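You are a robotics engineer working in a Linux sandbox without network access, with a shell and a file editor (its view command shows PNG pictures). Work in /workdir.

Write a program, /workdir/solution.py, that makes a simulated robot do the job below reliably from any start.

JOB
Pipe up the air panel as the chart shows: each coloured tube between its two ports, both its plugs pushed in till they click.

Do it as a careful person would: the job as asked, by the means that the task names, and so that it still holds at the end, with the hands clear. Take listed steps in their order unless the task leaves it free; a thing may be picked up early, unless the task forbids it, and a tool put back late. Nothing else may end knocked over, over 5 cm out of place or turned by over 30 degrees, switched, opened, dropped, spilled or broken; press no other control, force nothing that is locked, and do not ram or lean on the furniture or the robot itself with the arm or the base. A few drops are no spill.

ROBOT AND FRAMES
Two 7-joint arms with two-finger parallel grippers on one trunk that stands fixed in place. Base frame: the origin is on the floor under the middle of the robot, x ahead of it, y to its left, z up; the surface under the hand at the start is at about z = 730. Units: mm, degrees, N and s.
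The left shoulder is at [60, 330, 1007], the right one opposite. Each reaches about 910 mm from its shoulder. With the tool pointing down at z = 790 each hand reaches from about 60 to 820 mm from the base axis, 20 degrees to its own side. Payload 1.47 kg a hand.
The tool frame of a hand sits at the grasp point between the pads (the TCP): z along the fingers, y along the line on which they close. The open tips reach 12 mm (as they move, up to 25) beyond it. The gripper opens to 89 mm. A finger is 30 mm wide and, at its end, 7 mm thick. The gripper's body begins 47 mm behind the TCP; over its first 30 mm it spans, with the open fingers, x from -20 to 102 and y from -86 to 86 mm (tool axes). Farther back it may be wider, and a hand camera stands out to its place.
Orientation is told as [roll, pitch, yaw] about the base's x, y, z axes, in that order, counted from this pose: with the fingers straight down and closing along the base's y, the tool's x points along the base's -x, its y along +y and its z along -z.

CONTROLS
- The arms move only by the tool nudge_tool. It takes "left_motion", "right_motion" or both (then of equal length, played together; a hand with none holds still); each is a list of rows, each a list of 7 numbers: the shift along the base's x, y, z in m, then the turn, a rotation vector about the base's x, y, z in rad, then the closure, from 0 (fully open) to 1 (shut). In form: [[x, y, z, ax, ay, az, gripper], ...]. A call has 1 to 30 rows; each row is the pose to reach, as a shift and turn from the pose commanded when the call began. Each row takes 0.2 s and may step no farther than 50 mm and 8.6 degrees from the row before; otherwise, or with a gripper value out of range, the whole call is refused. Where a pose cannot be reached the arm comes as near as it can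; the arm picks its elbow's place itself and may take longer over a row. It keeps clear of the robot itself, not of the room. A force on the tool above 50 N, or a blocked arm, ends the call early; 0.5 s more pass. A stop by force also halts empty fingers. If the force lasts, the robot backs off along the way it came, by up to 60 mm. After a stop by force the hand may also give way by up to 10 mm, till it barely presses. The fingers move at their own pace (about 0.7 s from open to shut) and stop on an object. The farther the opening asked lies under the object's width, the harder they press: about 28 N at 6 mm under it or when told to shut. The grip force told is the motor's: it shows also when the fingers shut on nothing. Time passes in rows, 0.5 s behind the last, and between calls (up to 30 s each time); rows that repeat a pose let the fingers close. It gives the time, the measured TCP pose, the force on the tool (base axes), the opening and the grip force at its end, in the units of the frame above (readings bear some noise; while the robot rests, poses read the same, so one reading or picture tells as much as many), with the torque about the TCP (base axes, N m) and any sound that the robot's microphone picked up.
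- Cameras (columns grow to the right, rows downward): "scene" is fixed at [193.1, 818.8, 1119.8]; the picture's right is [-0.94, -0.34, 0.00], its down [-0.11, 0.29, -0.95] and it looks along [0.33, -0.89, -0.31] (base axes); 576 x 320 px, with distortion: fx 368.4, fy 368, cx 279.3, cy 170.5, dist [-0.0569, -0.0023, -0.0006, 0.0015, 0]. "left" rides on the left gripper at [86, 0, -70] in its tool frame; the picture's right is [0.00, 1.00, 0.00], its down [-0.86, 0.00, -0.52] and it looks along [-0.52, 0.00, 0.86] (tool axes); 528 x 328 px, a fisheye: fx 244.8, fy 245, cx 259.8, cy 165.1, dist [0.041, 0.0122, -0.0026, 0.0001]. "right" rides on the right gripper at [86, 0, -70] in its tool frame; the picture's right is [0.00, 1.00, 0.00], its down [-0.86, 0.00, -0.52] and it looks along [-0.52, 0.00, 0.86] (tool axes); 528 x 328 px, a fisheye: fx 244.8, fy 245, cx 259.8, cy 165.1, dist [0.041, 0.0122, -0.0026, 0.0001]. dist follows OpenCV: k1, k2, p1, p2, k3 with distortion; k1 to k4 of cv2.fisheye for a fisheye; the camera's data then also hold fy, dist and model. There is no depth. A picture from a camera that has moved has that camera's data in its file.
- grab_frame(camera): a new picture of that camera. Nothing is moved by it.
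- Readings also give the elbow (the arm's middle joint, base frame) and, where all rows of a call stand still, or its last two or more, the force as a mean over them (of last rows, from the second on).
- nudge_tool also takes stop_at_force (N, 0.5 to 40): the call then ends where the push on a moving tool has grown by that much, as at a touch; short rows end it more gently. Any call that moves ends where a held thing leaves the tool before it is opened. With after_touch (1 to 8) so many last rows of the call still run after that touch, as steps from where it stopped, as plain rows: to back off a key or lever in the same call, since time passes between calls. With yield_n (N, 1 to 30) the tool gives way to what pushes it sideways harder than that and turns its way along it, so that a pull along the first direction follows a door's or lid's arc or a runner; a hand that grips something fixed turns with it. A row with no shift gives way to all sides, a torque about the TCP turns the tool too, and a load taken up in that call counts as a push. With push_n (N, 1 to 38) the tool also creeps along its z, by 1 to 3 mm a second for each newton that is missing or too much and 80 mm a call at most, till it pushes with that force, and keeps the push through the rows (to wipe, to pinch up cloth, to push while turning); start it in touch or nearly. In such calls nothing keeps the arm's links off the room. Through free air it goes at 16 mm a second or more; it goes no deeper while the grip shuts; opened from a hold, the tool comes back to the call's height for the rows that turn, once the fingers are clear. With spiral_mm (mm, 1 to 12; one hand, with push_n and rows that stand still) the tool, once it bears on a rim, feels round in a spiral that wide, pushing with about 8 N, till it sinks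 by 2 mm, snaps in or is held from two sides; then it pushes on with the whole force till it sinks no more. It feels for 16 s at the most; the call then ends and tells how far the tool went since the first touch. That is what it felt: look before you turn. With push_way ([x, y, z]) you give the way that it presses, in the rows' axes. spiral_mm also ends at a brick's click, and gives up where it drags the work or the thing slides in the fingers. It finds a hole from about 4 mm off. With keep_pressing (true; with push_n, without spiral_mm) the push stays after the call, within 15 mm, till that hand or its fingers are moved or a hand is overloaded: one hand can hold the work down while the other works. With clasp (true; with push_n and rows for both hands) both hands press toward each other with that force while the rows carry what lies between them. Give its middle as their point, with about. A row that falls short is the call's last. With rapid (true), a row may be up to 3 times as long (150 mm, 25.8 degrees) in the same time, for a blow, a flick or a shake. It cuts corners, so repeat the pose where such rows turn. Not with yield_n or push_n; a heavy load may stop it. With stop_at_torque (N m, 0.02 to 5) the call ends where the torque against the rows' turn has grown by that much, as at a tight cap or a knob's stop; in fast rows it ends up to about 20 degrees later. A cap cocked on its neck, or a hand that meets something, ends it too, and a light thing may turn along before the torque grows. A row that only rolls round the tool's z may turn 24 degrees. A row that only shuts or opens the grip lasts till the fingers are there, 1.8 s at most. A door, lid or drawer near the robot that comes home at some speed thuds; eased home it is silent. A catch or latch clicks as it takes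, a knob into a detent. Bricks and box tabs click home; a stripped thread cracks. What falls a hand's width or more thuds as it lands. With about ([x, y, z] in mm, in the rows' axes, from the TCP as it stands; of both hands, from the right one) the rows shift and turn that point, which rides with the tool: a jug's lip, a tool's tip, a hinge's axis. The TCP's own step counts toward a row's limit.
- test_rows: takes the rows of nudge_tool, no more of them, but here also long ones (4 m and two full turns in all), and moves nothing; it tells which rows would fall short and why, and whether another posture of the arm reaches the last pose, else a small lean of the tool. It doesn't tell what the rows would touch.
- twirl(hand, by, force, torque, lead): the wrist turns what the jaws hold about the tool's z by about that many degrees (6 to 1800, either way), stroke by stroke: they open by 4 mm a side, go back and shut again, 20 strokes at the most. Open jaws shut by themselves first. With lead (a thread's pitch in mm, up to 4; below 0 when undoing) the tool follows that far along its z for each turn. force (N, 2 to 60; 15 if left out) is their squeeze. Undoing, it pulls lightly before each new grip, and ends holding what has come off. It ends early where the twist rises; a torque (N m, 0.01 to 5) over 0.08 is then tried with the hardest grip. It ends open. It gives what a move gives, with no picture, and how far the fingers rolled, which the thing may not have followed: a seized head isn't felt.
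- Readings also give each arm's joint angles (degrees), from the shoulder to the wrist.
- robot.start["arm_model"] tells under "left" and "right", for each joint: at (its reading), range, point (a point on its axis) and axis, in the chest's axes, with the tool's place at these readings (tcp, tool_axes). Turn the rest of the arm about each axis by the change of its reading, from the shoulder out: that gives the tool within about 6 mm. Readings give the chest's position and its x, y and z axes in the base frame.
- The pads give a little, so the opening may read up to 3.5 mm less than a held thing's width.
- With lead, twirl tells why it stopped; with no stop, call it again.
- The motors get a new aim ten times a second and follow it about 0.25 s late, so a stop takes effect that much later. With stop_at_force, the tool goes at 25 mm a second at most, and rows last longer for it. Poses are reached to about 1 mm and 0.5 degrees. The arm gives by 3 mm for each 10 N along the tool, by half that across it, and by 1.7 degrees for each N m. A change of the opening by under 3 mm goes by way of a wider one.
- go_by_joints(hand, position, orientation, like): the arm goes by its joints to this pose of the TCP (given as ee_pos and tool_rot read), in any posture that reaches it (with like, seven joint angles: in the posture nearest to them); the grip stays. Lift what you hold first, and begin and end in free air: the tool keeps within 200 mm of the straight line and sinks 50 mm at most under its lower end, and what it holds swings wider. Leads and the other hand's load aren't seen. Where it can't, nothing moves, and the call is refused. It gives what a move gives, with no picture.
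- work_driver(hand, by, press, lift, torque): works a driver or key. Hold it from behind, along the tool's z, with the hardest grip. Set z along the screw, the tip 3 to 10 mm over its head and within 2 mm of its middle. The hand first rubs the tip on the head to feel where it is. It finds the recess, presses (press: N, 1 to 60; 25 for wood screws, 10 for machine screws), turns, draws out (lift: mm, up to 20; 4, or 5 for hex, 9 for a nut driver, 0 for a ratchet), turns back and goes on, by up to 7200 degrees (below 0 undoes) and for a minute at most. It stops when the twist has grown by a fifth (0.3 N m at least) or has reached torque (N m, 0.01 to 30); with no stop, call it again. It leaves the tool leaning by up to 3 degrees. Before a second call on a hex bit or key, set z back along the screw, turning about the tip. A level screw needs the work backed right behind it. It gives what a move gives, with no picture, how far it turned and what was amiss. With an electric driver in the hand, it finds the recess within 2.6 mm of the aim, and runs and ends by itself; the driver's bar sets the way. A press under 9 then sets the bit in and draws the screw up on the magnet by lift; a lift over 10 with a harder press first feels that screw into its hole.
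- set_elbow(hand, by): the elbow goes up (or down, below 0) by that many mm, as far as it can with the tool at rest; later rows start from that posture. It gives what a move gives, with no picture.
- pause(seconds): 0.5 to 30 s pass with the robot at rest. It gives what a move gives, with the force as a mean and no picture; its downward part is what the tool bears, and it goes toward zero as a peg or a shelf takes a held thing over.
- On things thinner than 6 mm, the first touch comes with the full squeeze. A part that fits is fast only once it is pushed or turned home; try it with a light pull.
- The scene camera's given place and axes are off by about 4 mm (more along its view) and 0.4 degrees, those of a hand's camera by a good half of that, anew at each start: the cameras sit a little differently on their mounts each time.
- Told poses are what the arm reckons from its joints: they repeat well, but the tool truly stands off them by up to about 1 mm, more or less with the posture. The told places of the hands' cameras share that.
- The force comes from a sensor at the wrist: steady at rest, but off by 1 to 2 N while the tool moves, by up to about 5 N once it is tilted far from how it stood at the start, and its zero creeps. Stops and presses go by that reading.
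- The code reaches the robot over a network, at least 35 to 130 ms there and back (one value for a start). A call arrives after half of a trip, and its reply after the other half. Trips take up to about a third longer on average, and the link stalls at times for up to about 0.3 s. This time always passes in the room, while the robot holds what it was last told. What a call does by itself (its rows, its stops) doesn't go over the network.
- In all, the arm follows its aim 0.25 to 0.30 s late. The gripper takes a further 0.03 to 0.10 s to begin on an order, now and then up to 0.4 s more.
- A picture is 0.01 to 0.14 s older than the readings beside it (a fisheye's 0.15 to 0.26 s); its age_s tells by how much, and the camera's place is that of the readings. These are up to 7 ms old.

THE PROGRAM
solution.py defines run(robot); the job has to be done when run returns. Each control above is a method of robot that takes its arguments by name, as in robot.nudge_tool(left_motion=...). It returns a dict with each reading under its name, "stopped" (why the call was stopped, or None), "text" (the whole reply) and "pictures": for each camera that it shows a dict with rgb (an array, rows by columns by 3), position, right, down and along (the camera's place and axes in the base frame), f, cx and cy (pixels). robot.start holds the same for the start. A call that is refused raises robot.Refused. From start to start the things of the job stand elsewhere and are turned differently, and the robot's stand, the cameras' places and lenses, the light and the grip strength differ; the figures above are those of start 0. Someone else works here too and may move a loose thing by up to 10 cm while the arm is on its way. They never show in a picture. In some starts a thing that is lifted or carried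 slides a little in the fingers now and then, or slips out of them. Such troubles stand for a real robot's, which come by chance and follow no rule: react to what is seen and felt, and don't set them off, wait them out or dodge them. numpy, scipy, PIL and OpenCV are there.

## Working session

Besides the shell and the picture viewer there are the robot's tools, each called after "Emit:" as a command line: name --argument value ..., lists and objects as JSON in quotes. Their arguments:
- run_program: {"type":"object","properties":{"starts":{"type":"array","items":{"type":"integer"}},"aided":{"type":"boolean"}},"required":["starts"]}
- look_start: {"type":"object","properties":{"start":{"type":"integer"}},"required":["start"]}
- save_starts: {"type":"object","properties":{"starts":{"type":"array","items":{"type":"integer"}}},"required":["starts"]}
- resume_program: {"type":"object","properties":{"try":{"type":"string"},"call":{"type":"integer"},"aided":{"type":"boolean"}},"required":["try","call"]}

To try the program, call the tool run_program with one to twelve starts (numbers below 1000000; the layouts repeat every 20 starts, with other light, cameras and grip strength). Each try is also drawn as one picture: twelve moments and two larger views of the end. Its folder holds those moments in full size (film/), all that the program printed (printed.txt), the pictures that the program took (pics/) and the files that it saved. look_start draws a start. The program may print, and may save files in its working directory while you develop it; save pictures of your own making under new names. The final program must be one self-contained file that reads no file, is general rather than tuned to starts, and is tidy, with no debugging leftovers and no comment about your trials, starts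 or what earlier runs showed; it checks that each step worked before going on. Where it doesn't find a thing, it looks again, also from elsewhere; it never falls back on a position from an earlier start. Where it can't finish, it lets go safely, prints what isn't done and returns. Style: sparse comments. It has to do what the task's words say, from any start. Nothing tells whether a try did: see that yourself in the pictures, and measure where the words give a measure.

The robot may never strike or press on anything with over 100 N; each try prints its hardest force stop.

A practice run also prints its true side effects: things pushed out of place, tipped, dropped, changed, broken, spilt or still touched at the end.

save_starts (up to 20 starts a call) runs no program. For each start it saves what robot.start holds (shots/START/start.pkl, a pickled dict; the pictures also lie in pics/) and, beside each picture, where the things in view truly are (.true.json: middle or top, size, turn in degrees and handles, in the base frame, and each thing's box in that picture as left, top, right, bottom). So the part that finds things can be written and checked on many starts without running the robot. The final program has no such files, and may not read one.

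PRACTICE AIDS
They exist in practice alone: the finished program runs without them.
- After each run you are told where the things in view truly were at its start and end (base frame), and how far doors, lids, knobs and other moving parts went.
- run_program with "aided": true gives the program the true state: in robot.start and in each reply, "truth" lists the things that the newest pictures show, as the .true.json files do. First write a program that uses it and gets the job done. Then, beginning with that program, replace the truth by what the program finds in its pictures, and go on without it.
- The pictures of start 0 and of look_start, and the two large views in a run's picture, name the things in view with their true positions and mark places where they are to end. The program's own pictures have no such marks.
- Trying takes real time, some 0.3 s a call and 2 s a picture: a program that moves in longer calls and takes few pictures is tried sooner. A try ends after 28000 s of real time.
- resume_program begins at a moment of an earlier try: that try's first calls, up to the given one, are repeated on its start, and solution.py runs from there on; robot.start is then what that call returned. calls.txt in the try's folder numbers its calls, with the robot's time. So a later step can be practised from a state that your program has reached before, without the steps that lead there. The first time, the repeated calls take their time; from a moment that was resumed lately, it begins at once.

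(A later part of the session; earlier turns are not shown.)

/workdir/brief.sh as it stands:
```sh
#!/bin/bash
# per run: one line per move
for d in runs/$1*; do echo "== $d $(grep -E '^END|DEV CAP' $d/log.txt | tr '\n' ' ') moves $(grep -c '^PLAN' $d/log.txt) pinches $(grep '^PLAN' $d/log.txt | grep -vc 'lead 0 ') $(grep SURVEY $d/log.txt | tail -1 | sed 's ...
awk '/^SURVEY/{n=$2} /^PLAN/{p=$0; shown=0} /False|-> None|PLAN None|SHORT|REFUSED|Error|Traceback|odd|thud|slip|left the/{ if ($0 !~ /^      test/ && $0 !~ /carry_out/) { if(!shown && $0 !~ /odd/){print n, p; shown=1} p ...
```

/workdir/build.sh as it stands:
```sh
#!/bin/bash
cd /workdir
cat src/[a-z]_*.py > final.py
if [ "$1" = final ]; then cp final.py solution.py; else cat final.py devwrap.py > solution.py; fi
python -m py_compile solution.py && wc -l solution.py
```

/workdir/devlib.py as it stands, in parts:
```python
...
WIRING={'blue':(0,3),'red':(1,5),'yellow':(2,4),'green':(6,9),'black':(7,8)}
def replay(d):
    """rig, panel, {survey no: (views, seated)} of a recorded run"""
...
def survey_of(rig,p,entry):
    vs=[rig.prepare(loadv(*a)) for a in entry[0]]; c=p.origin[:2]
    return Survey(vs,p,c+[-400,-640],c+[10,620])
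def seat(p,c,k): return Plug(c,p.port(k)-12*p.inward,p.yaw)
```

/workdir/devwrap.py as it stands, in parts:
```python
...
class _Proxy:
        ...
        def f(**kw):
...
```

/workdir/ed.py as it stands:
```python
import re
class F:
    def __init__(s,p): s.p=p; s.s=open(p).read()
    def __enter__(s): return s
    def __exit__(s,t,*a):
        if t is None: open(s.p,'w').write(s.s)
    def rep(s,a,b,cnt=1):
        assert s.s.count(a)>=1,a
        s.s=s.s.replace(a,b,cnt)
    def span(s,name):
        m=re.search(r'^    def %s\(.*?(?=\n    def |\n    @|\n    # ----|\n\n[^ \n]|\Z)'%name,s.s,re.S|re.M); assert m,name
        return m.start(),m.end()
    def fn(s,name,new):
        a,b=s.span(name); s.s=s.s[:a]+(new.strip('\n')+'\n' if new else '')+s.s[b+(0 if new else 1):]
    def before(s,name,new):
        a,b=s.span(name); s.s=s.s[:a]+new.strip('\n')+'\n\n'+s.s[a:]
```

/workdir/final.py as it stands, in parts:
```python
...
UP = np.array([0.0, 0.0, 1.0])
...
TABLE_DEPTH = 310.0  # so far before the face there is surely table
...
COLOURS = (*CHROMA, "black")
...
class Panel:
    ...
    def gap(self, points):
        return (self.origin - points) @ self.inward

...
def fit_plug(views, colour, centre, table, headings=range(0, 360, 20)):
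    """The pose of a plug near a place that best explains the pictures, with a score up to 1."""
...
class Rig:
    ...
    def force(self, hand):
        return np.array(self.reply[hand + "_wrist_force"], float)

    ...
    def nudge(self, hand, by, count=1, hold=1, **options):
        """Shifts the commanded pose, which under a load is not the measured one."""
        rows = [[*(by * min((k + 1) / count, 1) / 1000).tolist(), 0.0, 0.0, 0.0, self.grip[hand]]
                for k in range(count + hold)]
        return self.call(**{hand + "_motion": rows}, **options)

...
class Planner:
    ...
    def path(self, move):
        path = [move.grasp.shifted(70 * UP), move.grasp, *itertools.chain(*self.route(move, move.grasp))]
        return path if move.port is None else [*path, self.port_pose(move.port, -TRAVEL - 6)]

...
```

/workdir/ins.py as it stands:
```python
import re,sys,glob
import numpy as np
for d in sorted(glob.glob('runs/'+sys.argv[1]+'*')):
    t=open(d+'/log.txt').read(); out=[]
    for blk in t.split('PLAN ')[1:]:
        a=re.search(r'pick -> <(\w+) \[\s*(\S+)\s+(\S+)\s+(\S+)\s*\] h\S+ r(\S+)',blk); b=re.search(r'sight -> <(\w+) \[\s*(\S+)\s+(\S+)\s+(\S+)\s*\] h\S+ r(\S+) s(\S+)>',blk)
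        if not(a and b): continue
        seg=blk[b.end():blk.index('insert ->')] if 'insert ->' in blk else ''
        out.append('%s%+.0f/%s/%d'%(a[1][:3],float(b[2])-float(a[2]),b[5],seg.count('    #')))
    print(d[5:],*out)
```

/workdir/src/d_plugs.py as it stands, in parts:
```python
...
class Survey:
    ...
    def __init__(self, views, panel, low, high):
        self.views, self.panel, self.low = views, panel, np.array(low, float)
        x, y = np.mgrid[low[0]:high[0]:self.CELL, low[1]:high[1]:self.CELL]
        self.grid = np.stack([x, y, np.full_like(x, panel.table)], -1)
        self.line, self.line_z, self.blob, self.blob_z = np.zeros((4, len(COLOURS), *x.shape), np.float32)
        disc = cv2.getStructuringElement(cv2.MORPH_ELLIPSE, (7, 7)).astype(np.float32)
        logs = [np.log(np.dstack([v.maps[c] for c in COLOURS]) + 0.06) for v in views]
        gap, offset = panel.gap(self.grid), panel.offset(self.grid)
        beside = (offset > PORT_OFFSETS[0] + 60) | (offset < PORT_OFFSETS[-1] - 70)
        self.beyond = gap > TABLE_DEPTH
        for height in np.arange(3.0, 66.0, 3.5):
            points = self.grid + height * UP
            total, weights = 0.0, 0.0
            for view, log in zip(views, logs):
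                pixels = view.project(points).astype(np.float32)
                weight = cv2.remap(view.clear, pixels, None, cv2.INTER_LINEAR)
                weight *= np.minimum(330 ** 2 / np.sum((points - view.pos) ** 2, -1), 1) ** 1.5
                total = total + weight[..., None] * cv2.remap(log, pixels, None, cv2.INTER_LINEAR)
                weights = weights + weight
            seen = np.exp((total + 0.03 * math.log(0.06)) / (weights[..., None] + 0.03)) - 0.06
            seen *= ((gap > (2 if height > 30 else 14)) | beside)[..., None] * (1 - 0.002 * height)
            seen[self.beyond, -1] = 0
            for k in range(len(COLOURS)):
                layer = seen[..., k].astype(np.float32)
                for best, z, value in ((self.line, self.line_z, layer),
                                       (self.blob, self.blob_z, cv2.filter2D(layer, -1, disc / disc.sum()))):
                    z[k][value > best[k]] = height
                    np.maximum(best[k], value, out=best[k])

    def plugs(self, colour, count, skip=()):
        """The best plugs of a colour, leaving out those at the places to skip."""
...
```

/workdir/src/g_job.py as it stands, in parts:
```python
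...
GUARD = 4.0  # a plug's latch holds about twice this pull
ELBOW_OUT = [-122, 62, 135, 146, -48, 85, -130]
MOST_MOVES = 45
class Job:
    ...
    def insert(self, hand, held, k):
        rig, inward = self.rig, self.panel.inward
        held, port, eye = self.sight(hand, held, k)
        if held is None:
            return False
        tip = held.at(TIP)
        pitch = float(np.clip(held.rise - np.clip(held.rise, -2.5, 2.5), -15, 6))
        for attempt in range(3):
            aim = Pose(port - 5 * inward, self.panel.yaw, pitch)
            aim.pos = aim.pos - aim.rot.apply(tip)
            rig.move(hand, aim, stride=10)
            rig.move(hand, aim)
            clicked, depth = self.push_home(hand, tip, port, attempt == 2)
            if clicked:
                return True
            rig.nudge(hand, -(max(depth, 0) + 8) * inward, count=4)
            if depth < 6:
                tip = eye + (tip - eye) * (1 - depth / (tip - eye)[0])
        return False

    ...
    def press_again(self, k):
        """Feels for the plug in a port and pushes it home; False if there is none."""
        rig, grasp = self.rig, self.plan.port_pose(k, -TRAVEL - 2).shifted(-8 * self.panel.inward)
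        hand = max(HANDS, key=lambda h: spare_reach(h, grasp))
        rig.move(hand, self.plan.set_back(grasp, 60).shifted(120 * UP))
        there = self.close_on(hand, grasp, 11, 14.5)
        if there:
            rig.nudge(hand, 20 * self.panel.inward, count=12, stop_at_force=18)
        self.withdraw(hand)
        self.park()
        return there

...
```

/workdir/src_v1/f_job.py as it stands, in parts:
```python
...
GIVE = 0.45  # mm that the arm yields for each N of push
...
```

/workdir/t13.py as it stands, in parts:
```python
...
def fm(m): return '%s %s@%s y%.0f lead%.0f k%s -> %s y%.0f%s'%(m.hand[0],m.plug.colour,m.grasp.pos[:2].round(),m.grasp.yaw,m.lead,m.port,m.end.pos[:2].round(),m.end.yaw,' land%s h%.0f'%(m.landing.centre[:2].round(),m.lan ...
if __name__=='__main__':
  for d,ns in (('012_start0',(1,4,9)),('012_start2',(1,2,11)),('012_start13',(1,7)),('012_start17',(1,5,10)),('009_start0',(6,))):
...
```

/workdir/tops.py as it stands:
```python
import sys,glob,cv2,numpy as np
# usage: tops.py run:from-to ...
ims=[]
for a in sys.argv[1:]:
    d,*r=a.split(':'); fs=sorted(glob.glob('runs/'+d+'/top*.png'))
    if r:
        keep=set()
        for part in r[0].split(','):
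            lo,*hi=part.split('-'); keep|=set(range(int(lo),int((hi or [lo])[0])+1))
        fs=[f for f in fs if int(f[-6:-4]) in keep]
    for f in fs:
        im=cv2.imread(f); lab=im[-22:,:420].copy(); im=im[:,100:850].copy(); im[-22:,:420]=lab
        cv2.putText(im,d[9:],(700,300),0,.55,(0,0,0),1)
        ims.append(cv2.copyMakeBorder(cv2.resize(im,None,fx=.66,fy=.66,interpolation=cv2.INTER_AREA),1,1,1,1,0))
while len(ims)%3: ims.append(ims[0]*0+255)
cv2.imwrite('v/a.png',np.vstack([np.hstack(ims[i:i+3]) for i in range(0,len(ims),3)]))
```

```bash
cd /workdir && cat > t17.py <<'E'
from devlib import *
for run,ns_ in (('014_start24',(4,5,6,7,9,10)),('014_start23',(4,7,8)),('014_start20',(6,))):
    rig,p,S=replay(run)
    for n in ns_:
        views,seated=S[n]
        sv=survey_of(rig,p,(views[:4],seated))
        colour='blue';k=COLOURS.index(colour)
        blob=sv.blob[k].copy()
        print(run,n)
        for _ in range(6):
            at=np.unravel_index(blob.argmax(),blob.shape)
            near=np.linalg.norm(sv.grid-sv.grid[at],axis=-1)<14
            near&=(blob>.75*blob[at])&(np.abs(sv.blob_z[k]-sv.blob_z[k][at])<8)
            centre=sv.grid[near].mean(0)+max(sv.blob_z[k][near].mean(),6.5)*UP
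            pl=fit_plug(sv.views,colour,centre,p.table)
            print('   blob %.2f'%blob[at],centre.round(0),'gap %.0f'%p.gap(centre), pl and (pl.centre.round(0),round(pl.heading),round(pl.score,2)))
            blob[np.linalg.norm(sv.grid-sv.grid[at],axis=-1)<12]=0
E
python t17.py
```

```text
014_start24 4
   blob 0.92 [466.  46. 736.] gap 119 (array([466.,  46., 736.]), -13, np.float64(0.89))
   blob 0.91 [451. -80. 737.] gap 133 (array([452., -80., 736.]), -25, np.float64(0.88))
   blob 0.78 [ 575. -181.  792.] gap 9 (array([ 579., -180.,  793.]), 92, np.float64(0.24))
   blob 0.76 [ 575. -232.  791.] gap 9 (array([ 587., -228.,  786.]), -120, np.float64(0.24))
   blob 0.69 [477.  45. 736.] gap 107 (array([466.,  46., 736.]), -13, np.float64(0.89))
   blob 0.67 [578. 237. 792.] gap 6 (array([591., 244., 788.]), -91, np.float64(0.24))
014_start24 5
   blob 0.92 [466.  46. 736.] gap 119 (array([466.,  46., 736.]), -13, np.float64(0.89))
   blob 0.79 [ 575. -179.  792.] gap 9 (array([ 578., -179.,  793.]), 94, np.float64(0.24))
   blob 0.79 [475.  45. 736.] gap 109 (array([466.,  46., 736.]), -13, np.float64(0.89))
   blob 0.74 [ 575. -232.  790.] gap 9 (array([ 587., -229.,  785.]), -121, np.float64(0.24))
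   blob 0.71 [ 576. -192.  792.] gap 9 (array([ 572., -186.,  801.]), 68, np.float64(0.37))
   blob 0.68 [578. 237. 792.] gap 6 (array([591., 244., 788.]), -89, np.float64(0.24))
014_start24 6
   blob 0.78 [ 575. -180.  792.] gap 9 (array([ 578., -180.,  794.]), 94, np.float64(0.24))
   blob 0.74 [ 575. -232.  789.] gap 9 (array([ 586., -228.,  785.]), -121, np.float64(0.24))
   blob 0.68 [578. 239. 792.] gap 7 (array([591., 246., 788.]), -90, np.float64(0.24))
   blob 0.66 [578. 217. 792.] gap 7 (array([583., 222., 794.]), -95, np.float64(0.23))
   blob 0.66 [578. 227. 792.] gap 6 (array([583., 228., 794.]), -91, np.float64(0.23))
   blob 0.65 [ 576. -193.  792.] gap 8 (array([ 572., -187.,  802.]), 68, np.float64(0.38))
014_start24 7
   blob 0.79 [ 575. -180.  792.] gap 9 (array([ 578., -180.,  794.]), 94, np.float64(0.24))
   blob 0.73 [ 576. -232.  789.] gap 9 (array([ 587., -228.,  785.]), -121, np.float64(0.24))
   blob 0.67 [578. 239. 792.] gap 6 (array([591., 246., 788.]), -91, np.float64(0.24))
   blob 0.66 [ 576. -193.  792.] gap 9 (array([ 572., -187.,  802.]), 69, np.float64(0.38))
   blob 0.64 [577. 217. 792.] gap 7 (array([582., 220., 794.]), -96, np.float64(0.23))
   blob 0.64 [578. 227. 792.] gap 6 (array([583., 228., 794.]), -92, np.float64(0.24))
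014_start24 9
   blob 0.79 [ 575. -180.  792.] gap 9 (array([ 579., -180.,  793.]), 94, np.float64(0.24))
   blob 0.76 [ 575. -232.  790.] gap 9 (array([ 586., -229.,  785.]), -121, np.float64(0.24))
   blob 0.71 [ 576. -192.  792.] gap 9 (array([ 572., -186.,  801.]), 75, np.float64(0.38))
   blob 0.66 [578. 237. 792.] gap 7 (array([590., 243., 788.]), -91, np.float64(0.24))
   blob 0.66 [455. -82. 736.] gap 129 (array([452., -80., 736.]), -25, np.float64(0.71))
   blob 0.65 [577. 219. 792.] gap 7 (array([581., 221., 795.]), -94, np.float64(0.23))
014_start24 10
   blob 0.79 [ 575. -177.  792.] gap 9 (array([ 580., -178.,  792.]), 95, np.float64(0.25))
   blob 0.72 [ 576. -190.  792.] gap 8 (array([ 573., -185.,  801.]), -110, np.float64(0.24))
   blob 0.71 [578. 243. 792.] gap 7 (array([590., 248., 788.]), -95, np.float64(0.24))
   blob 0.70 [ 575. -230.  789.] gap 9 (array([ 586., -235.,  785.]), -42, np.float64(0.43))
   blob 0.69 [577. 217. 792.] gap 7 (array([580., 219., 796.]), -84, np.float64(0.23))
   blob 0.68 [578. 229. 792.] gap 6 (array([584., 231., 793.]), -92, np.float64(0.24))
014_start23 4
   blob 0.92 [458.  10. 736.] gap 128 (array([457.,  11., 736.]), 15, np.float64(0.87))
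   blob 0.78 [ 576. -228.  792.] gap 8 (array([ 580., -228.,  793.]), 93, np.float64(0.24))
   blob 0.73 [ 576. -240.  792.] gap 8 (array([ 574., -234.,  800.]), 81, np.float64(0.32))
   blob 0.71 [ 576. -280.  791.] gap 8 (array([ 587., -278.,  787.]), -107, np.float64(0.24))
   blob 0.67 [447.   9. 739.] gap 138 (array([457.,  11., 736.]), 15, np.float64(0.87))
   blob 0.65 [578. 185. 792.] gap 7 (array([590., 192., 790.]), -91, np.float64(0.24))
014_start23 7
   blob 0.82 [491. -97. 736.] gap 93 (array([492., -97., 736.]), 14, np.float64(0.78))
   blob 0.78 [ 576. -229.  792.] gap 8 (array([ 580., -229.,  793.]), 91, np.float64(0.24))
   blob 0.72 [ 576. -281.  790.] gap 8 (array([ 588., -277.,  785.]), -121, np.float64(0.24))
   blob 0.70 [ 576. -242.  792.] gap 8 (array([ 574., -236.,  800.]), 73, np.float64(0.36))
   blob 0.64 [579. 186. 792.] gap 7 (array([591., 193., 790.]), -90, np.float64(0.24))
   blob 0.63 [577. 168. 792.] gap 8 (array([581., 172., 795.]), -105, np.float64(0.23))
014_start23 8
   blob 0.83 [491. -97. 736.] gap 94 (array([492., -97., 736.]), 14, np.float64(0.78))
   blob 0.78 [ 576. -229.  792.] gap 8 (array([ 580., -229.,  793.]), 92, np.float64(0.24))
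   blob 0.72 [ 576. -281.  791.] gap 8 (array([ 588., -278.,  786.]), -121, np.float64(0.24))
   blob 0.69 [ 576. -241.  792.] gap 8 (array([ 574., -235.,  800.]), 73, np.float64(0.37))
   blob 0.64 [578. 183. 792.] gap 7 (array([590., 190., 790.]), -92, np.float64(0.24))
   blob 0.63 [578. 167. 792.] gap 8 (array([581., 171., 794.]), -104, np.float64(0.22))
014_start20 6
   blob 0.90 [546.  61. 736.] gap 88 (array([546.,  61., 736.]), -2, np.float64(0.83))
   blob 0.78 [ 626. -228.  792.] gap 9 (array([ 629., -229.,  793.]), 93, np.float64(0.24))
   blob 0.71 [ 626. -280.  790.] gap 9 (array([ 637., -277.,  786.]), -122, np.float64(0.24))
   blob 0.67 [ 626. -241.  792.] gap 8 (array([ 624., -234.,  800.]), 70, np.float64(0.35))
   blob 0.65 [628. 182. 792.] gap 7 (array([638., 188., 791.]), -92, np.float64(0.24))
   blob 0.64 [627. 166. 792.] gap 7 (array([630., 170., 795.]), -103, np.float64(0.22))
```

```bash
cd /workdir && python - <<'E'
from ed import F
with F('src/d_plugs.py') as f:
    f.rep("""        self.beyond = gap > TABLE_DEPTH
""","""        self.beyond, self.before = gap > TABLE_DEPTH, (gap > 15) | beside
""")
    f.rep("""            seen *= ((gap > (2 if height > 30 else 14)) | beside)[..., None] * (1 - 0.002 * height)
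""","""            seen *= self.before[..., None] * (1 - 0.002 * height)
""")
    f.rep("self.beyond, self.before = gap > TABLE_DEPTH, (gap > 15) | beside","self.beyond, before = gap > TABLE_DEPTH, (gap > 15) | beside")
    f.rep("self.before[..., None]","before[..., None]")
E
cat > t18.py <<'E'
from devlib import *
import multiprocessing as mp
def job(run):
    out=[]
    rig,p,S=replay(run)
    for n,(views,seated) in S.items():
        sv=survey_of(rig,p,(views[:4],seated))
        for colour,ports in WIRING.items():
            ends=[seat(p,colour,k) for k in ports if k in seated]
            if len(ends)==2: continue
            ps=sv.plugs(colour,2-len(ends),[e.centre for e in ends])
            if len(ps)+len(ends)<2: out.append(f'{run} {n} {colour} missing {2-len(ps)-len(ends)}')
            for q in ps:
                if q.score<.6 or q.centre[2]>745: out.append(f'{run} {n} {colour} {q.centre.round()} gap {p.gap(q.centre):.0f} h{q.heading:.0f} r{q.rise:.0f} s{q.score:.2f}')
    return out
if __name__=='__main__':
    runs=sorted(os.path.basename(d) for pat in sys.argv[1:] for d in glob.glob('runs/'+pat+'*'))
    with mp.Pool(os.cpu_count()) as P:
        for o in P.imap(job,runs): print(*o,sep='\n',end='\n' if o else '',flush=True)
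E
nproc; time OMP_NUM_THREADS=1 python t18.py 014 013
```

```text
2
013_start1 2 blue [589.  -6. 735.] gap 45 h1 r-0 s0.41
013_start1 6 blue [590.  -6. 735.] gap 44 h1 r-0 s0.48
013_start13 6 green [490. 195. 736.] gap 44 h-168 r13 s0.52
013_start13 7 green [490. 194. 735.] gap 44 h-167 r12 s0.56
013_start5 1 blue [442. 181. 736.] gap 92 h-0 r-0 s0.58
013_start5 2 blue [442. 181. 736.] gap 92 h-0 r-0 s0.59
013_start5 4 blue [442. 181. 736.] gap 92 h-0 r-0 s0.59
013_start5 6 blue [441.  91. 736.] gap 93 h-3 r-0 s0.49
014_start20 6 blue [550. -22. 736.] gap 85 h-5 r0 s0.58
014_start20 6 green [560. 122. 736.] gap 74 h25 r-0 s0.60
014_start23 9 blue missing 1
014_start27 9 red [ 423. -236.  735.] gap 111 h-59 r-0 s0.55
014_start29 9 green [409. 160. 737.] gap 177 h-35 r-0 s0.57
014_start29 10 green [409. 155. 737.] gap 177 h-52 r-0 s0.60
real	2m52.026s
user	5m18.668s
sys	0m2.708s
```

```bash
cd /workdir && python tops.py 014_start23:1-12 014_start20:1-11
```

```text
(no output)
```

View /workdir/v/a.png

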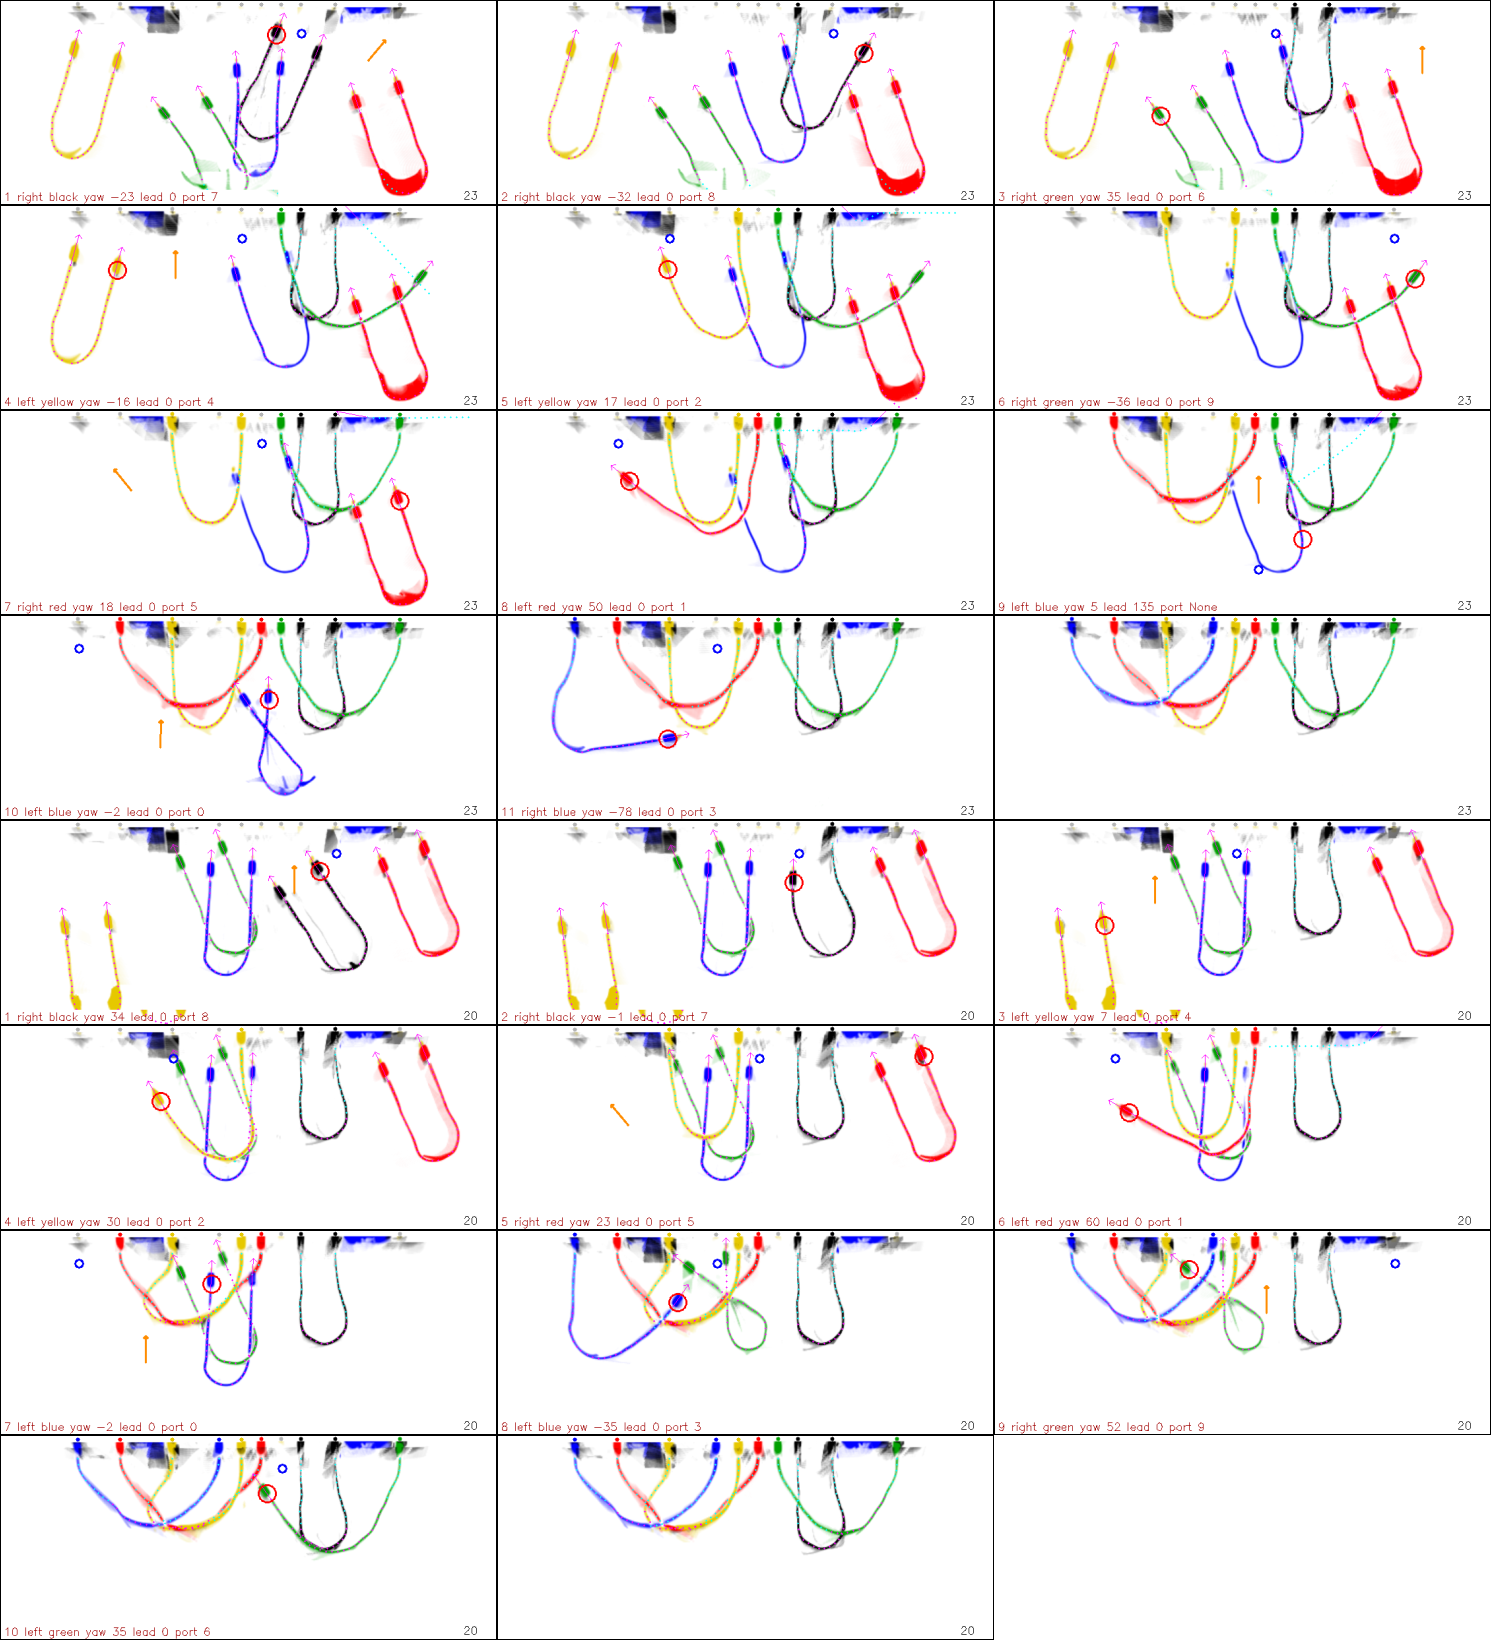

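```bash
cd /workdir && python - <<'E'
from ed import F
with F('src/g_job.py') as f:
    f.rep("""ELBOW_OUT =""","""GIVE = 0.45  # of the arm behind a plug, in mm for each newton
ELBOW_OUT =""")
    f.before('insert','''
    def bed_in(self, hand):
        """Presses a plug to the bottom of its port and eases off, as the recoil of a stop may draw it back."""
        rig, inward = self.rig, self.panel.inward
        for push in (13, 2):
            rig.nudge(hand, GIVE * (push + rig.force(hand) @ inward) * inward, count=3, hold=2)
''')
    f.rep("""            if clicked:
                return True
""","""            if clicked:
                self.bed_in(hand)
                return True
""")
    f.rep("""count=12, stop_at_force=18)
""","""count=12, stop_at_force=18)
            self.bed_in(hand)
""")
E
./build.sh
```

```text
1409 solution.py
```

Emit:
run_program --starts '[31,32,34,35,36,38,49,44]'

```text
start 31: the program ran to its end; ended at 868 s after 409 calls; force stops 0; side effects: none; picture: runs/015_start31/film.png
truly, at the start (base frame, mm): blue air tube middle [358.0, -100.0, 734.0]; blue plug middle [468.0, -22.0, 736.0], turned -74.0 degrees; blue plug middle [492.0, -109.0, 736.0], turned -76.0 degrees; red air tube middle [306.0, -169.0, 735.0]; red plug middle [425.0, -105.0, 736.0], turned -81.0 degrees; red plug middle [440.0, -194.0, 736.0], turned -81.0 degrees; yellow air tube middle [398.0, 283.0, 733.0]; yellow plug middle [530.0, 311.0, 736.0], turned -98.0 degrees; yellow plug middle [519.0, 221.0, 736.0], turned -98.0 degrees; green air tube middle [299.0, 187.0, 733.0]; green plug middle [431.0, 214.0, 736.0], turned -98.0 degrees; green plug middle [419.0, 125.0, 736.0], turned -98.0 degrees; black air tube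 middle [352.0, -93.0, 735.0]; black plug middle [488.0, -68.0, 736.0], turned -99.0 degrees; black plug middle [466.0, -159.0, 736.0], turned -97.0 degrees
truly, at the end (base frame, mm): blue air tube middle [468.0, 233.0, 757.0]; blue plug middle [574.0, 380.0, 775.0], turned -90.0 degrees; blue plug middle [574.0, 95.0, 775.0], turned -90.0 degrees; red air tube middle [468.0, 152.0, 755.0]; red plug middle [574.0, 295.0, 774.0], turned -90.0 degrees; red plug middle [574.0, 10.0, 775.0], turned -90.0 degrees; yellow air tube middle [452.0, 122.0, 750.0]; yellow plug middle [574.0, 190.0, 775.0], turned -90.0 degrees; yellow plug middle [574.0, 50.0, 775.0], turned -90.0 degrees; green air tube middle [461.0, -146.0, 755.0]; green plug middle [574.0, -30.0, 775.0], turned -90.0 degrees; green plug middle [574.0, -270.0, 774.0], turned -91.0 degrees; black air tube middle [458.0, -133.0, 753.0]; black plug middle [574.0, -70.0, 775.0], turned -90.0 degrees; black plug middle [574.0, -140.0, 775.0], turned -90.0 degrees

start 32: the program ran to its end; ended at 711 s after 337 calls; force stops 0; side effects: none; picture: runs/015_start32/film.png
truly, at the start (base frame, mm): blue air tube middle [298.0, -7.0, 733.0]; blue plug middle [434.0, -7.0, 736.0], turned -104.0 degrees; blue plug middle [403.0, -91.0, 736.0], turned -111.0 degrees; red air tube middle [351.0, -418.0, 733.0]; red plug middle [469.0, -352.0, 736.0], turned -80.0 degrees; red plug middle [484.0, -441.0, 736.0], turned -80.0 degrees; yellow air tube middle [331.0, 310.0, 733.0]; yellow plug middle [464.0, 290.0, 736.0], turned -118.0 degrees; yellow plug middle [422.0, 210.0, 736.0], turned -118.0 degrees; green air tube middle [278.0, 69.0, 735.0]; green plug middle [389.0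, 146.0, 736.0], turned -74.0 degrees; green plug middle [412.0, 60.0, 736.0], turned -77.0 degrees; black air tube middle [337.0, -205.0, 733.0]; black plug middle [454.0, -139.0, 736.0], turned -80.0 degrees; black plug middle [470.0, -228.0, 736.0], turned -80.0 degrees
truly, at the end (base frame, mm): blue air tube middle [420.0, 142.0, 753.0]; blue plug middle [524.0, 280.0, 775.0], turned -90.0 degrees; blue plug middle [524.0, -5.0, 775.0], turned -90.0 degrees; red air tube middle [418.0, 51.0, 756.0]; red plug middle [524.0, 195.0, 775.0], turned -89.0 degrees; red plug middle [524.0, -90.0, 775.0], turned -90.0 degrees; yellow air tube middle [402.0, 22.0, 749.0]; yellow plug middle [524.0, 90.0, 775.0], turned -90.0 degrees; yellow plug middle [524.0, -50.0, 775.0], turned -90.0 degrees; green air tube middle [410.0, -247.0, 754.0]; green plug middle [524.0, -130.0, 775.0], turned -90.0 degrees; green plug middle [524.0, -370.0, 775.0], turned -90.0 degrees; black air tube middle [408.0, -233.0, 754.0]; black plug middle [524.0, -170.0, 775.0], turned -89.0 degrees; black plug middle [524.0, -240.0, 775.0], turned -90.0 degrees

start 34: the program ran to its end; ended at 708 s after 334 calls; force stops 0; side effects: none; picture: runs/015_start34/film.png
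truly, at the start (base frame, mm): blue air tube middle [499.0, 1.0, 733.0]; blue plug middle [631.0, 26.0, 736.0], turned -99.0 degrees; blue plug middle [618.0, -63.0, 736.0], turned -99.0 degrees; red air tube middle [457.0, -312.0, 733.0]; red plug middle [578.0, -253.0, 736.0], turned -84.0 degrees; red plug middle [588.0, -343.0, 736.0], turned -84.0 degrees; yellow air tube middle [441.0, 170.0, 734.0]; yellow plug middle [551.0, 247.0, 736.0], turned -76.0 degrees; yellow plug middle [576.0, 162.0, 736.0], turned -77.0 degrees; green air tube middle [386.0, 64.0, 734.0]; green plug middle [512.0, 93.0, 736.0], turned -101.0 degrees; green plug middle [512.0, 4.0, 736.0], turned -93.0 degrees; black air tube middle [416.0, -157.0, 733.0]; black plug middle [540.0, -103.0, 736.0], turned -86.0 degrees; black plug middle [546.0, -193.0, 736.0], turned -86.0 degrees
truly, at the end (base frame, mm): blue air tube middle [569.0, 186.0, 752.0]; blue plug middle [674.0, 330.0, 775.0], turned -90.0 degrees; blue plug middle [674.0, 45.0, 775.0], turned -90.0 degrees; red air tube middle [568.0, 102.0, 755.0]; red plug middle [674.0, 245.0, 775.0], turned -90.0 degrees; red plug middle [674.0, -40.0, 775.0], turned -90.0 degrees; yellow air tube middle [553.0, 76.0, 748.0]; yellow plug middle [674.0, 140.0, 775.0], turned -90.0 degrees; yellow plug middle [674.0, 0.0, 775.0], turned -90.0 degrees; green air tube middle [561.0, -200.0, 752.0]; green plug middle [674.0, -80.0, 775.0], turned -90.0 degrees; green plug middle [674.0, -320.0, 775.0], turned -90.0 degrees; black air tube middle [550.0, -159.0, 752.0]; black plug middle [674.0, -120.0, 775.0], turned -90.0 degrees; black plug middle [674.0, -190.0, 775.0], turned -90.0 degrees

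start 35: the program ran to its end; ended at 700 s after 334 calls; force stops 0; side effects: none; picture: runs/015_start35/film.png
truly, at the start (base frame, mm): blue air tube middle [343.0, 53.0, 733.0]; blue plug middle [455.0, 141.0, 736.0], turned -62.0 degrees; blue plug middle [471.0, 50.0, 736.0], turned -75.0 degrees; red air tube middle [368.0, -220.0, 733.0]; red plug middle [503.0, -212.0, 736.0], turned -106.0 degrees; red plug middle [478.0, -298.0, 736.0], turned -106.0 degrees; yellow air tube middle [293.0, 367.0, 733.0]; yellow plug middle [389.0, 462.0, 736.0], turned -65.0 degrees; yellow plug middle [427.0, 381.0, 736.0], turned -65.0 degrees; green air tube middle [394.0, 203.0, 733.0]; green plug middle [510.0, 245.0, 736.0], turned -78.0 degrees; green plug middle [529.0, 157.0, 736.0], turned -78.0 degrees; black air tube middle [331.0, -91.0, 733.0]; black plug middle [430.0, -27.0, 736.0], turned -80.0 degrees; black plug middle [478.0, -98.0, 736.0], turned -86.0 degrees
truly, at the end (base frame, mm): blue air tube middle [470.0, 287.0, 752.0]; blue plug middle [574.0, 430.0, 775.0], turned -90.0 degrees; blue plug middle [574.0, 145.0, 775.0], turned -90.0 degrees; red air tube middle [468.0, 201.0, 757.0]; red plug middle [574.0, 345.0, 775.0], turned -90.0 degrees; red plug middle [574.0, 60.0, 775.0], turned -90.0 degrees; yellow air tube middle [452.0, 177.0, 750.0]; yellow plug middle [574.0, 240.0, 775.0], turned -90.0 degrees; yellow plug middle [574.0, 100.0, 775.0], turned -90.0 degrees; green air tube middle [462.0, -90.0, 756.0]; green plug middle [574.0, 20.0, 775.0], turned -90.0 degrees; green plug middle [574.0, -220.0, 775.0], turned -90.0 degrees; black air tube middle [457.0, -77.0, 753.0]; black plug middle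 [574.0, -20.0, 775.0], turned -90.0 degrees; black plug middle [574.0, -90.0, 775.0], turned -90.0 degrees

start 36: the program ran to its end; ended at 756 s after 353 calls; force stops 0; side effects: none; picture: runs/015_start36/film.png
truly, at the start (base frame, mm): blue air tube middle [295.0, 122.0, 735.0]; blue plug middle [424.0, 126.0, 736.0], turned -106.0 degrees; blue plug middle [411.0, 47.0, 736.0], turned -107.0 degrees; red air tube middle [290.0, -128.0, 733.0]; red plug middle [408.0, -61.0, 736.0], turned -80.0 degrees; red plug middle [424.0, -150.0, 736.0], turned -80.0 degrees; yellow air tube middle [314.0, 332.0, 733.0]; yellow plug middle [401.0, 435.0, 736.0], turned -60.0 degrees; yellow plug middle [447.0, 358.0, 736.0], turned -60.0 degrees; green air tube middle [319.0, 207.0, 734.0]; green plug middle [439.0, 271.0, 736.0], turned -82.0 degrees; green plug middle [449.0, 183.0, 736.0], turned -83.0 degrees; black air tube middle [323.0, 40.0, 733.0]; black plug middle [445.0, 94.0, 736.0], turned -92.0 degrees; black plug middle [454.0, 4.0, 736.0], turned -86.0 degrees; tube chart middle [788.0, 66.0, 863.0], turned -99.0 degrees
truly, at the end (base frame, mm): blue air tube middle [420.0, 286.0, 752.0]; blue plug middle [524.0, 430.0, 775.0], turned -90.0 degrees; blue plug middle [524.0, 145.0, 775.0], turned -90.0 degrees; red air tube middle [418.0, 200.0, 757.0]; red plug middle [524.0, 345.0, 775.0], turned -90.0 degrees; red plug middle [524.0, 60.0, 775.0], turned -90.0 degrees; yellow air tube middle [401.0, 172.0, 750.0]; yellow plug middle [524.0, 240.0, 775.0], turned -90.0 degrees; yellow plug middle [524.0, 100.0, 775.0], turned -90.0 degrees; green air tube middle [411.0, -106.0, 752.0]; green plug middle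 [524.0, 20.0, 775.0], turned -90.0 degrees; green plug middle [524.0, -220.0, 775.0], turned -90.0 degrees; black air tube middle [412.0, -91.0, 752.0]; black plug middle [524.0, -20.0, 775.0], turned -90.0 degrees; black plug middle [524.0, -90.0, 775.0], turned -90.0 degrees

start 38: the program ran to its end; ended at 959 s after 455 calls; force stops 0; side effects: none; picture: runs/015_start38/film.png
truly, at the start (base frame, mm): blue air tube middle [441.0, -1.0, 733.0]; blue plug middle [537.0, 94.0, 736.0], turned -65.0 degrees; blue plug middle [576.0, 13.0, 736.0], turned -65.0 degrees; red air tube middle [315.0, -154.0, 730.0]; red plug middle [434.0, -91.0, 737.0], turned -81.0 degrees; red plug middle [447.0, -179.0, 736.0], turned -82.0 degrees; yellow air tube middle [433.0, 360.0, 733.0]; yellow plug middle [549.0, 430.0, 736.0], turned -78.0 degrees; yellow plug middle [567.0, 342.0, 736.0], turned -78.0 degrees; green air tube middle [457.0, 230.0, 733.0]; green plug middle [585.0, 273.0, 736.0], turned -91.0 degrees; green plug middle [584.0, 183.0, 736.0], turned -91.0 degrees; black air tube middle [390.0, -71.0, 735.0]; black plug middle [456.0, 35.0, 736.0], turned -56.0 degrees; black plug middle [506.0, -40.0, 736.0], turned -56.0 degrees
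truly, at the end (base frame, mm): blue air tube middle [519.0, 234.0, 759.0]; blue plug middle [624.0, 95.0, 775.0], turned 90.0 degrees; blue plug middle [624.0, 380.0, 774.0], turned 90.0 degrees; red air tube middle [519.0, 146.0, 755.0]; red plug middle [624.0, 295.0, 775.0], turned -89.0 degrees; red plug middle [624.0, 10.0, 775.0], turned -91.0 degrees; yellow air tube middle [501.0, 122.0, 752.0]; yellow plug middle [624.0, 190.0, 775.0], turned -90.0 degrees; yellow plug middle [624.0, 50.0, 775.0], turned -90.0 degrees; green air tube middle [512.0, -154.0, 751.0]; green plug middle [624.0, -30.0, 775.0], turned -90.0 degrees; green plug middle [624.0, -270.0, 775.0], turned -90.0 degrees; black air tube middle [515.0, -116.0, 752.0]; black plug middle [624.0, -70.0, 775.0], turned -90.0 degrees; black plug middle [624.0, -140.0, 775.0], turned -90.0 degrees

start 49: the program ran to its end; ended at 734 s after 335 calls; force stops 0; side effects: none; picture: runs/015_start49/film.png
truly, at the start (base frame, mm): blue air tube middle [388.0, -21.0, 733.0]; blue plug middle [476.0, 81.0, 736.0], turned -60.0 degrees; blue plug middle [521.0, 3.0, 736.0], turned -60.0 degrees; red air tube middle [288.0, -262.0, 732.0]; red plug middle [412.0, -208.0, 736.0], turned -86.0 degrees; red plug middle [418.0, -297.0, 736.0], turned -86.0 degrees; yellow air tube middle [356.0, 333.0, 734.0]; yellow plug middle [478.0, 376.0, 736.0], turned -91.0 degrees; yellow plug middle [489.0, 289.0, 736.0], turned -92.0 degrees; green air tube middle [323.0, 276.0, 734.0]; green plug middle [448.0, 249.0, 737.0], turned -126.0 degrees; green plug middle [409.0, 162.0, 736.0], turned -123.0 degrees; black air tube middle [399.0, -131.0, 733.0]; black plug middle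 [507.0, -51.0, 736.0], turned -73.0 degrees; black plug middle [534.0, -137.0, 736.0], turned -73.0 degrees
truly, at the end (base frame, mm): blue air tube middle [469.0, 238.0, 754.0]; blue plug middle [574.0, 380.0, 775.0], turned -89.0 degrees; blue plug middle [574.0, 95.0, 775.0], turned -91.0 degrees; red air tube middle [468.0, 149.0, 757.0]; red plug middle [574.0, 295.0, 775.0], turned -90.0 degrees; red plug middle [574.0, 10.0, 775.0], turned -90.0 degrees; yellow air tube middle [453.0, 128.0, 750.0]; yellow plug middle [574.0, 190.0, 775.0], turned -90.0 degrees; yellow plug middle [574.0, 50.0, 775.0], turned -90.0 degrees; green air tube middle [462.0, -146.0, 752.0]; green plug middle [574.0, -30.0, 775.0], turned -90.0 degrees; green plug middle [574.0, -270.0, 775.0], turned -90.0 degrees; black air tube middle [458.0, -130.0, 752.0]; black plug middle [574.0, -70.0, 775.0], turned -90.0 degrees; black plug middle [574.0, -140.0, 775.0], turned -90.0 degrees

start 44: the program ran to its end; ended at 751 s after 353 calls; force stops 0; side effects: none; picture: runs/015_start44/film.png
truly, at the start (base frame, mm): blue air tube middle [334.0, 28.0, 734.0]; blue plug middle [467.0, 47.0, 736.0], turned -102.0 degrees; blue plug middle [450.0, -42.0, 736.0], turned -102.0 degrees; red air tube middle [370.0, -247.0, 733.0]; red plug middle [503.0, -226.0, 736.0], turned -101.0 degrees; red plug middle [486.0, -315.0, 736.0], turned -101.0 degrees; yellow air tube middle [376.0, 401.0, 733.0]; yellow plug middle [510.0, 381.0, 736.0], turned -118.0 degrees; yellow plug middle [467.0, 302.0, 736.0], turned -118.0 degrees; green air tube middle [371.0, 225.0, 733.0]; green plug middle [505.0, 210.0, 736.0], turned -116.0 degrees; green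 plug middle [466.0, 129.0, 736.0], turned -116.0 degrees; black air tube middle [410.0, -38.0, 733.0]; black plug middle [542.0, -13.0, 736.0], turned -99.0 degrees; black plug middle [529.0, -102.0, 736.0], turned -99.0 degrees
truly, at the end (base frame, mm): blue air tube middle [470.0, 237.0, 752.0]; blue plug middle [574.0, 380.0, 775.0], turned -90.0 degrees; blue plug middle [574.0, 95.0, 775.0], turned -90.0 degrees; red air tube middle [469.0, 153.0, 752.0]; red plug middle [574.0, 295.0, 775.0], turned -90.0 degrees; red plug middle [574.0, 10.0, 774.0], turned -90.0 degrees; yellow air tube middle [451.0, 120.0, 755.0]; yellow plug middle [574.0, 50.0, 775.0], turned 90.0 degrees; yellow plug middle [574.0, 190.0, 775.0], turned 90.0 degrees; green air tube middle [460.0, -149.0, 754.0]; green plug middle [574.0, -30.0, 775.0], turned -90.0 degrees; green plug middle [574.0, -270.0, 775.0], turned -90.0 degrees; black air tube middle [450.0, -99.0, 750.0]; black plug middle [574.0, -70.0, 775.0], turned -90.0 degrees; black plug middle [574.0, -140.0, 775.0], turned -90.0 degrees
```

```bash
cd /workdir && cp -r src src_v4 && ./build.sh final && ./brief.sh 015 && python ins.py 015; grep -h -A2 'snap' runs/015_start49/log.txt | cut -c1-130 | head -24
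```

```text
1315 solution.py
== runs/015_start31 END real 1742 s  moves 12 pinches 2  [0, 1, 2, 3, 4, 5, 6, 7, 8, 9]
   8   odd <green [413.3 118.9 735.5] h45 r-0 s0.54> 
== runs/015_start32 END real 1357 s  moves 10 pinches 0  [0, 1, 2, 3, 4, 5, 6, 7, 8, 9]
== runs/015_start34 END real 1374 s  moves 10 pinches 0  [0, 1, 2, 3, 4, 5, 6, 7, 8, 9]
3 PLAN left blue y-9 lead 0 port 3 at [611. -62.] to [630.  44.] land [575. 329.] h-0
   3     #88 t=177 l [638.7, 10.9, 900.9] [0.0, 11.0, -7.6] F [-0.3, -0.4, 0.6] w 88.8 j [19, 60, -150]   SHORT
== runs/015_start35 END real 1333 s  moves 10 pinches 0  [0, 1, 2, 3, 4, 5, 6, 7, 8, 9]
== runs/015_start36 END real 1451 s  moves 11 pinches 1  [0, 1, 2, 3, 4, 5, 6, 7, 8, 9]
== runs/015_start38 END real 1927 s  moves 14 pinches 2  [0, 1, 2, 3, 4, 5, 6, 7, 8, 9]
3 PLAN left blue y25 lead 0 port 0 at [531.  90.] to [582. 378.] land [545. 108.] h-40
   3   carry -> False 
   6   odd <green [583.3 272.1 736.1] h-1 r-0 s0.54> 
6 PLAN left green y-1 lead 0 port None at [577. 182.] to [ 443. -266.] land [ 443. -156.] h-0
   6     #204 t=449 l [441.8, -263.8, 909.1] [0.3, 0.0, -0.1] F [-0.1, 0.1, 0.0] w 88.8 j [-117, 150, -127]   SHORT
   7   odd <green [ 460.  -153.5  738.7] h8 r-8 s0.89> 
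   12   odd <blue [539.2 106.4 750.6] h-22 r17 s0.92> 
== runs/015_start44 END real 1414 s  moves 11 pinches 1  [0, 1, 2, 3, 4, 5, 6, 7, 8, 9]
== runs/015_start49 END real 1474 s  moves 10 pinches 0  [0, 1, 2, 3, 4, 5, 6, 7, 8, 9]
015_start31 yel+1/2/5 yel+1/0/5 red+0/-0/5 red-1/1/10 bla+0/3/5 bla+0/2/5 gre+1/-1/5 gre+1/2/5 blu+1/0/5 blu+0/-0/5
015_start32 bla+1/4/5 bla+0/2/5 gre+0/-0/5 gre+0/-0/5 yel+1/0/5 yel+0/1/5 blu+2/1/5 blu-0/-1/5 red+0/-0/5 red+2/-2/6
015_start34 bla-0/3/5 bla+0/2/5 blu+0/-0/5 blu+0/-0/5 gre+1/-0/5 gre+1/-0/5 yel+0/0/5 yel+0/1/5 red+0/1/5 red-0/0/5
015_start35 bla-0/2/5 bla+0/2/5 gre+1/-0/5 gre+2/-1/5 blu+1/-0/5 blu+1/-1/5 yel+1/2/5 yel+1/-0/5 red+1/0/5 red+1/0/5
015_start36 bla-0/2/5 bla-1/2/5 gre+0/-0/5 gre+0/-1/5 blu+0/0/5 blu+1/-0/5 yel+0/2/5 yel+0/0/5 red+0/0/5 red+0/0/5
015_start38 red-0/-1/5 red+0/-0/5 bla-2/2/5 bla-2/2/5 gre+2/-5/5 gre+1/-1/5 yel+0/-0/5 yel+1/1/5 blu-1/-0/5 blu+1/2/5
015_start44 bla-0/4/5 bla-1/3/5 gre+1/-1/5 gre+0/-0/5 blu+1/0/5 blu+1/0/5 red+1/3/5 red+0/0/5 yel+0/1/5 yel-0/1/5
015_start49 bla-0/3/5 bla-1/2/6 yel+0/1/5 yel+0/0/5 blu+0/-2/5 blu+0/1/5 gre+1/-0/5 gre+0/-1/5 red+0/0/5 red-0/-0/5
    #45 t=101 l [566.8, -70.0, 793.6] [0.1, 1.0, -0.3] F [-0.8, -0.1, -0.6] w 12.4 j [-115, 140, -160] snap stopped in row 13 (lef
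    #46 t=102 l [567.1, -70.1, 793.8] [0.4, 1.6, -0.2] F [-14.0, 4.1, 5.0] w 12.4 j [-116, 141, -160]   
    #47 t=104 l [566.9, -70.0, 793.6] [0.2, 1.1, -0.3] F [-2.3, -0.1, 0.3] w 12.4 j [-115, 140, -160]   
--
    #75 t=158 l [566.6, -140.5, 794.9] [0.6, 0.4, 0.2] F [-0.6, 0.1, -0.8] w 12.8 j [19, 53, -118] snap stopped in row 10 (left ha
    #76 t=160 l [566.8, -140.5, 795.0] [0.6, 0.9, 0.2] F [-13.7, 7.9, 4.1] w 12.8 j [19, 53, -118]   
    #77 t=161 l [566.6, -140.4, 794.8] [0.3, 0.4, 0.3] F [-3.2, 2.8, 0.9] w 12.8 j [18, 53, -118]   
--
    #108 t=244 l [567.6, 190.0, 793.9] [-0.1, 0.5, -0.2] F [-0.3, 0.0, 0.3] w 12.4 j [-38, 60, -133] snap stopped in row 14 (left 
    #109 t=246 l [567.8, 190.0, 794.0] [0.1, 1.0, -0.3] F [-13.0, 3.0, 5.6] w 12.4 j [-37, 60, -133]   
    #110 t=247 l [567.7, 190.0, 793.9] [-0.1, 0.6, -0.3] F [-2.5, -0.2, 0.4] w 12.4 j [-38, 60, -133]   
--
    #137 t=298 l [566.5, 49.5, 795.5] [0.4, 0.8, 0.0] F [-0.6, 0.4, 0.1] w 12.8 j [-13, 53, -123] snap stopped in row 14 (left han
    #138 t=299 l [566.7, 49.4, 795.7] [0.7, 1.2, -0.1] F [-11.2, 3.5, 4.2] w 12.8 j [-13, 53, -124]   
    #139 t=301 l [566.6, 49.5, 795.6] [0.5, 1.0, 0.0] F [-4.9, 2.1, 1.8] w 12.8 j [-13, 53, -124]   
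--
    #170 t=387 l [567.3, 94.9, 795.5] [0.1, 0.8, -0.1] F [-0.3, -0.1, -0.3] w 12.8 j [-29, 69, -120] snap stopped in row 14 (left 
    #171 t=389 l [567.5, 94.8, 795.7] [0.4, 1.3, -0.2] F [-12.2, 4.4, 4.6] w 12.8 j [-28, 69, -120]   
    #172 t=390 l [567.3, 94.8, 795.6] [0.3, 1.0, -0.1] F [-3.6, 1.8, 1.4] w 12.8 j [-28, 69, -120]   
--
    #199 t=433 l [566.9, 379.8, 794.0] [-0.1, 0.6, 0.2] F [-0.8, 0.1, -0.3] w 12.4 j [-71, 82, -142] snap stopped in row 13 (left 
    #200 t=434 l [567.0, 379.7, 794.1] [0.2, 0.9, 0.2] F [-14.9, 1.1, 5.2] w 12.4 j [-70, 82, -142]   
    #201 t=436 l [566.8, 379.7, 793.9] [0.1, 0.3, 0.3] F [0.2, 0.2, -0.2] w 12.4 j [-71, 82, -141]   
--
```

```bash
cd /workdir && python tops.py 015_start38:1-15 015_start31:1-9
```

```text
(no output)
```

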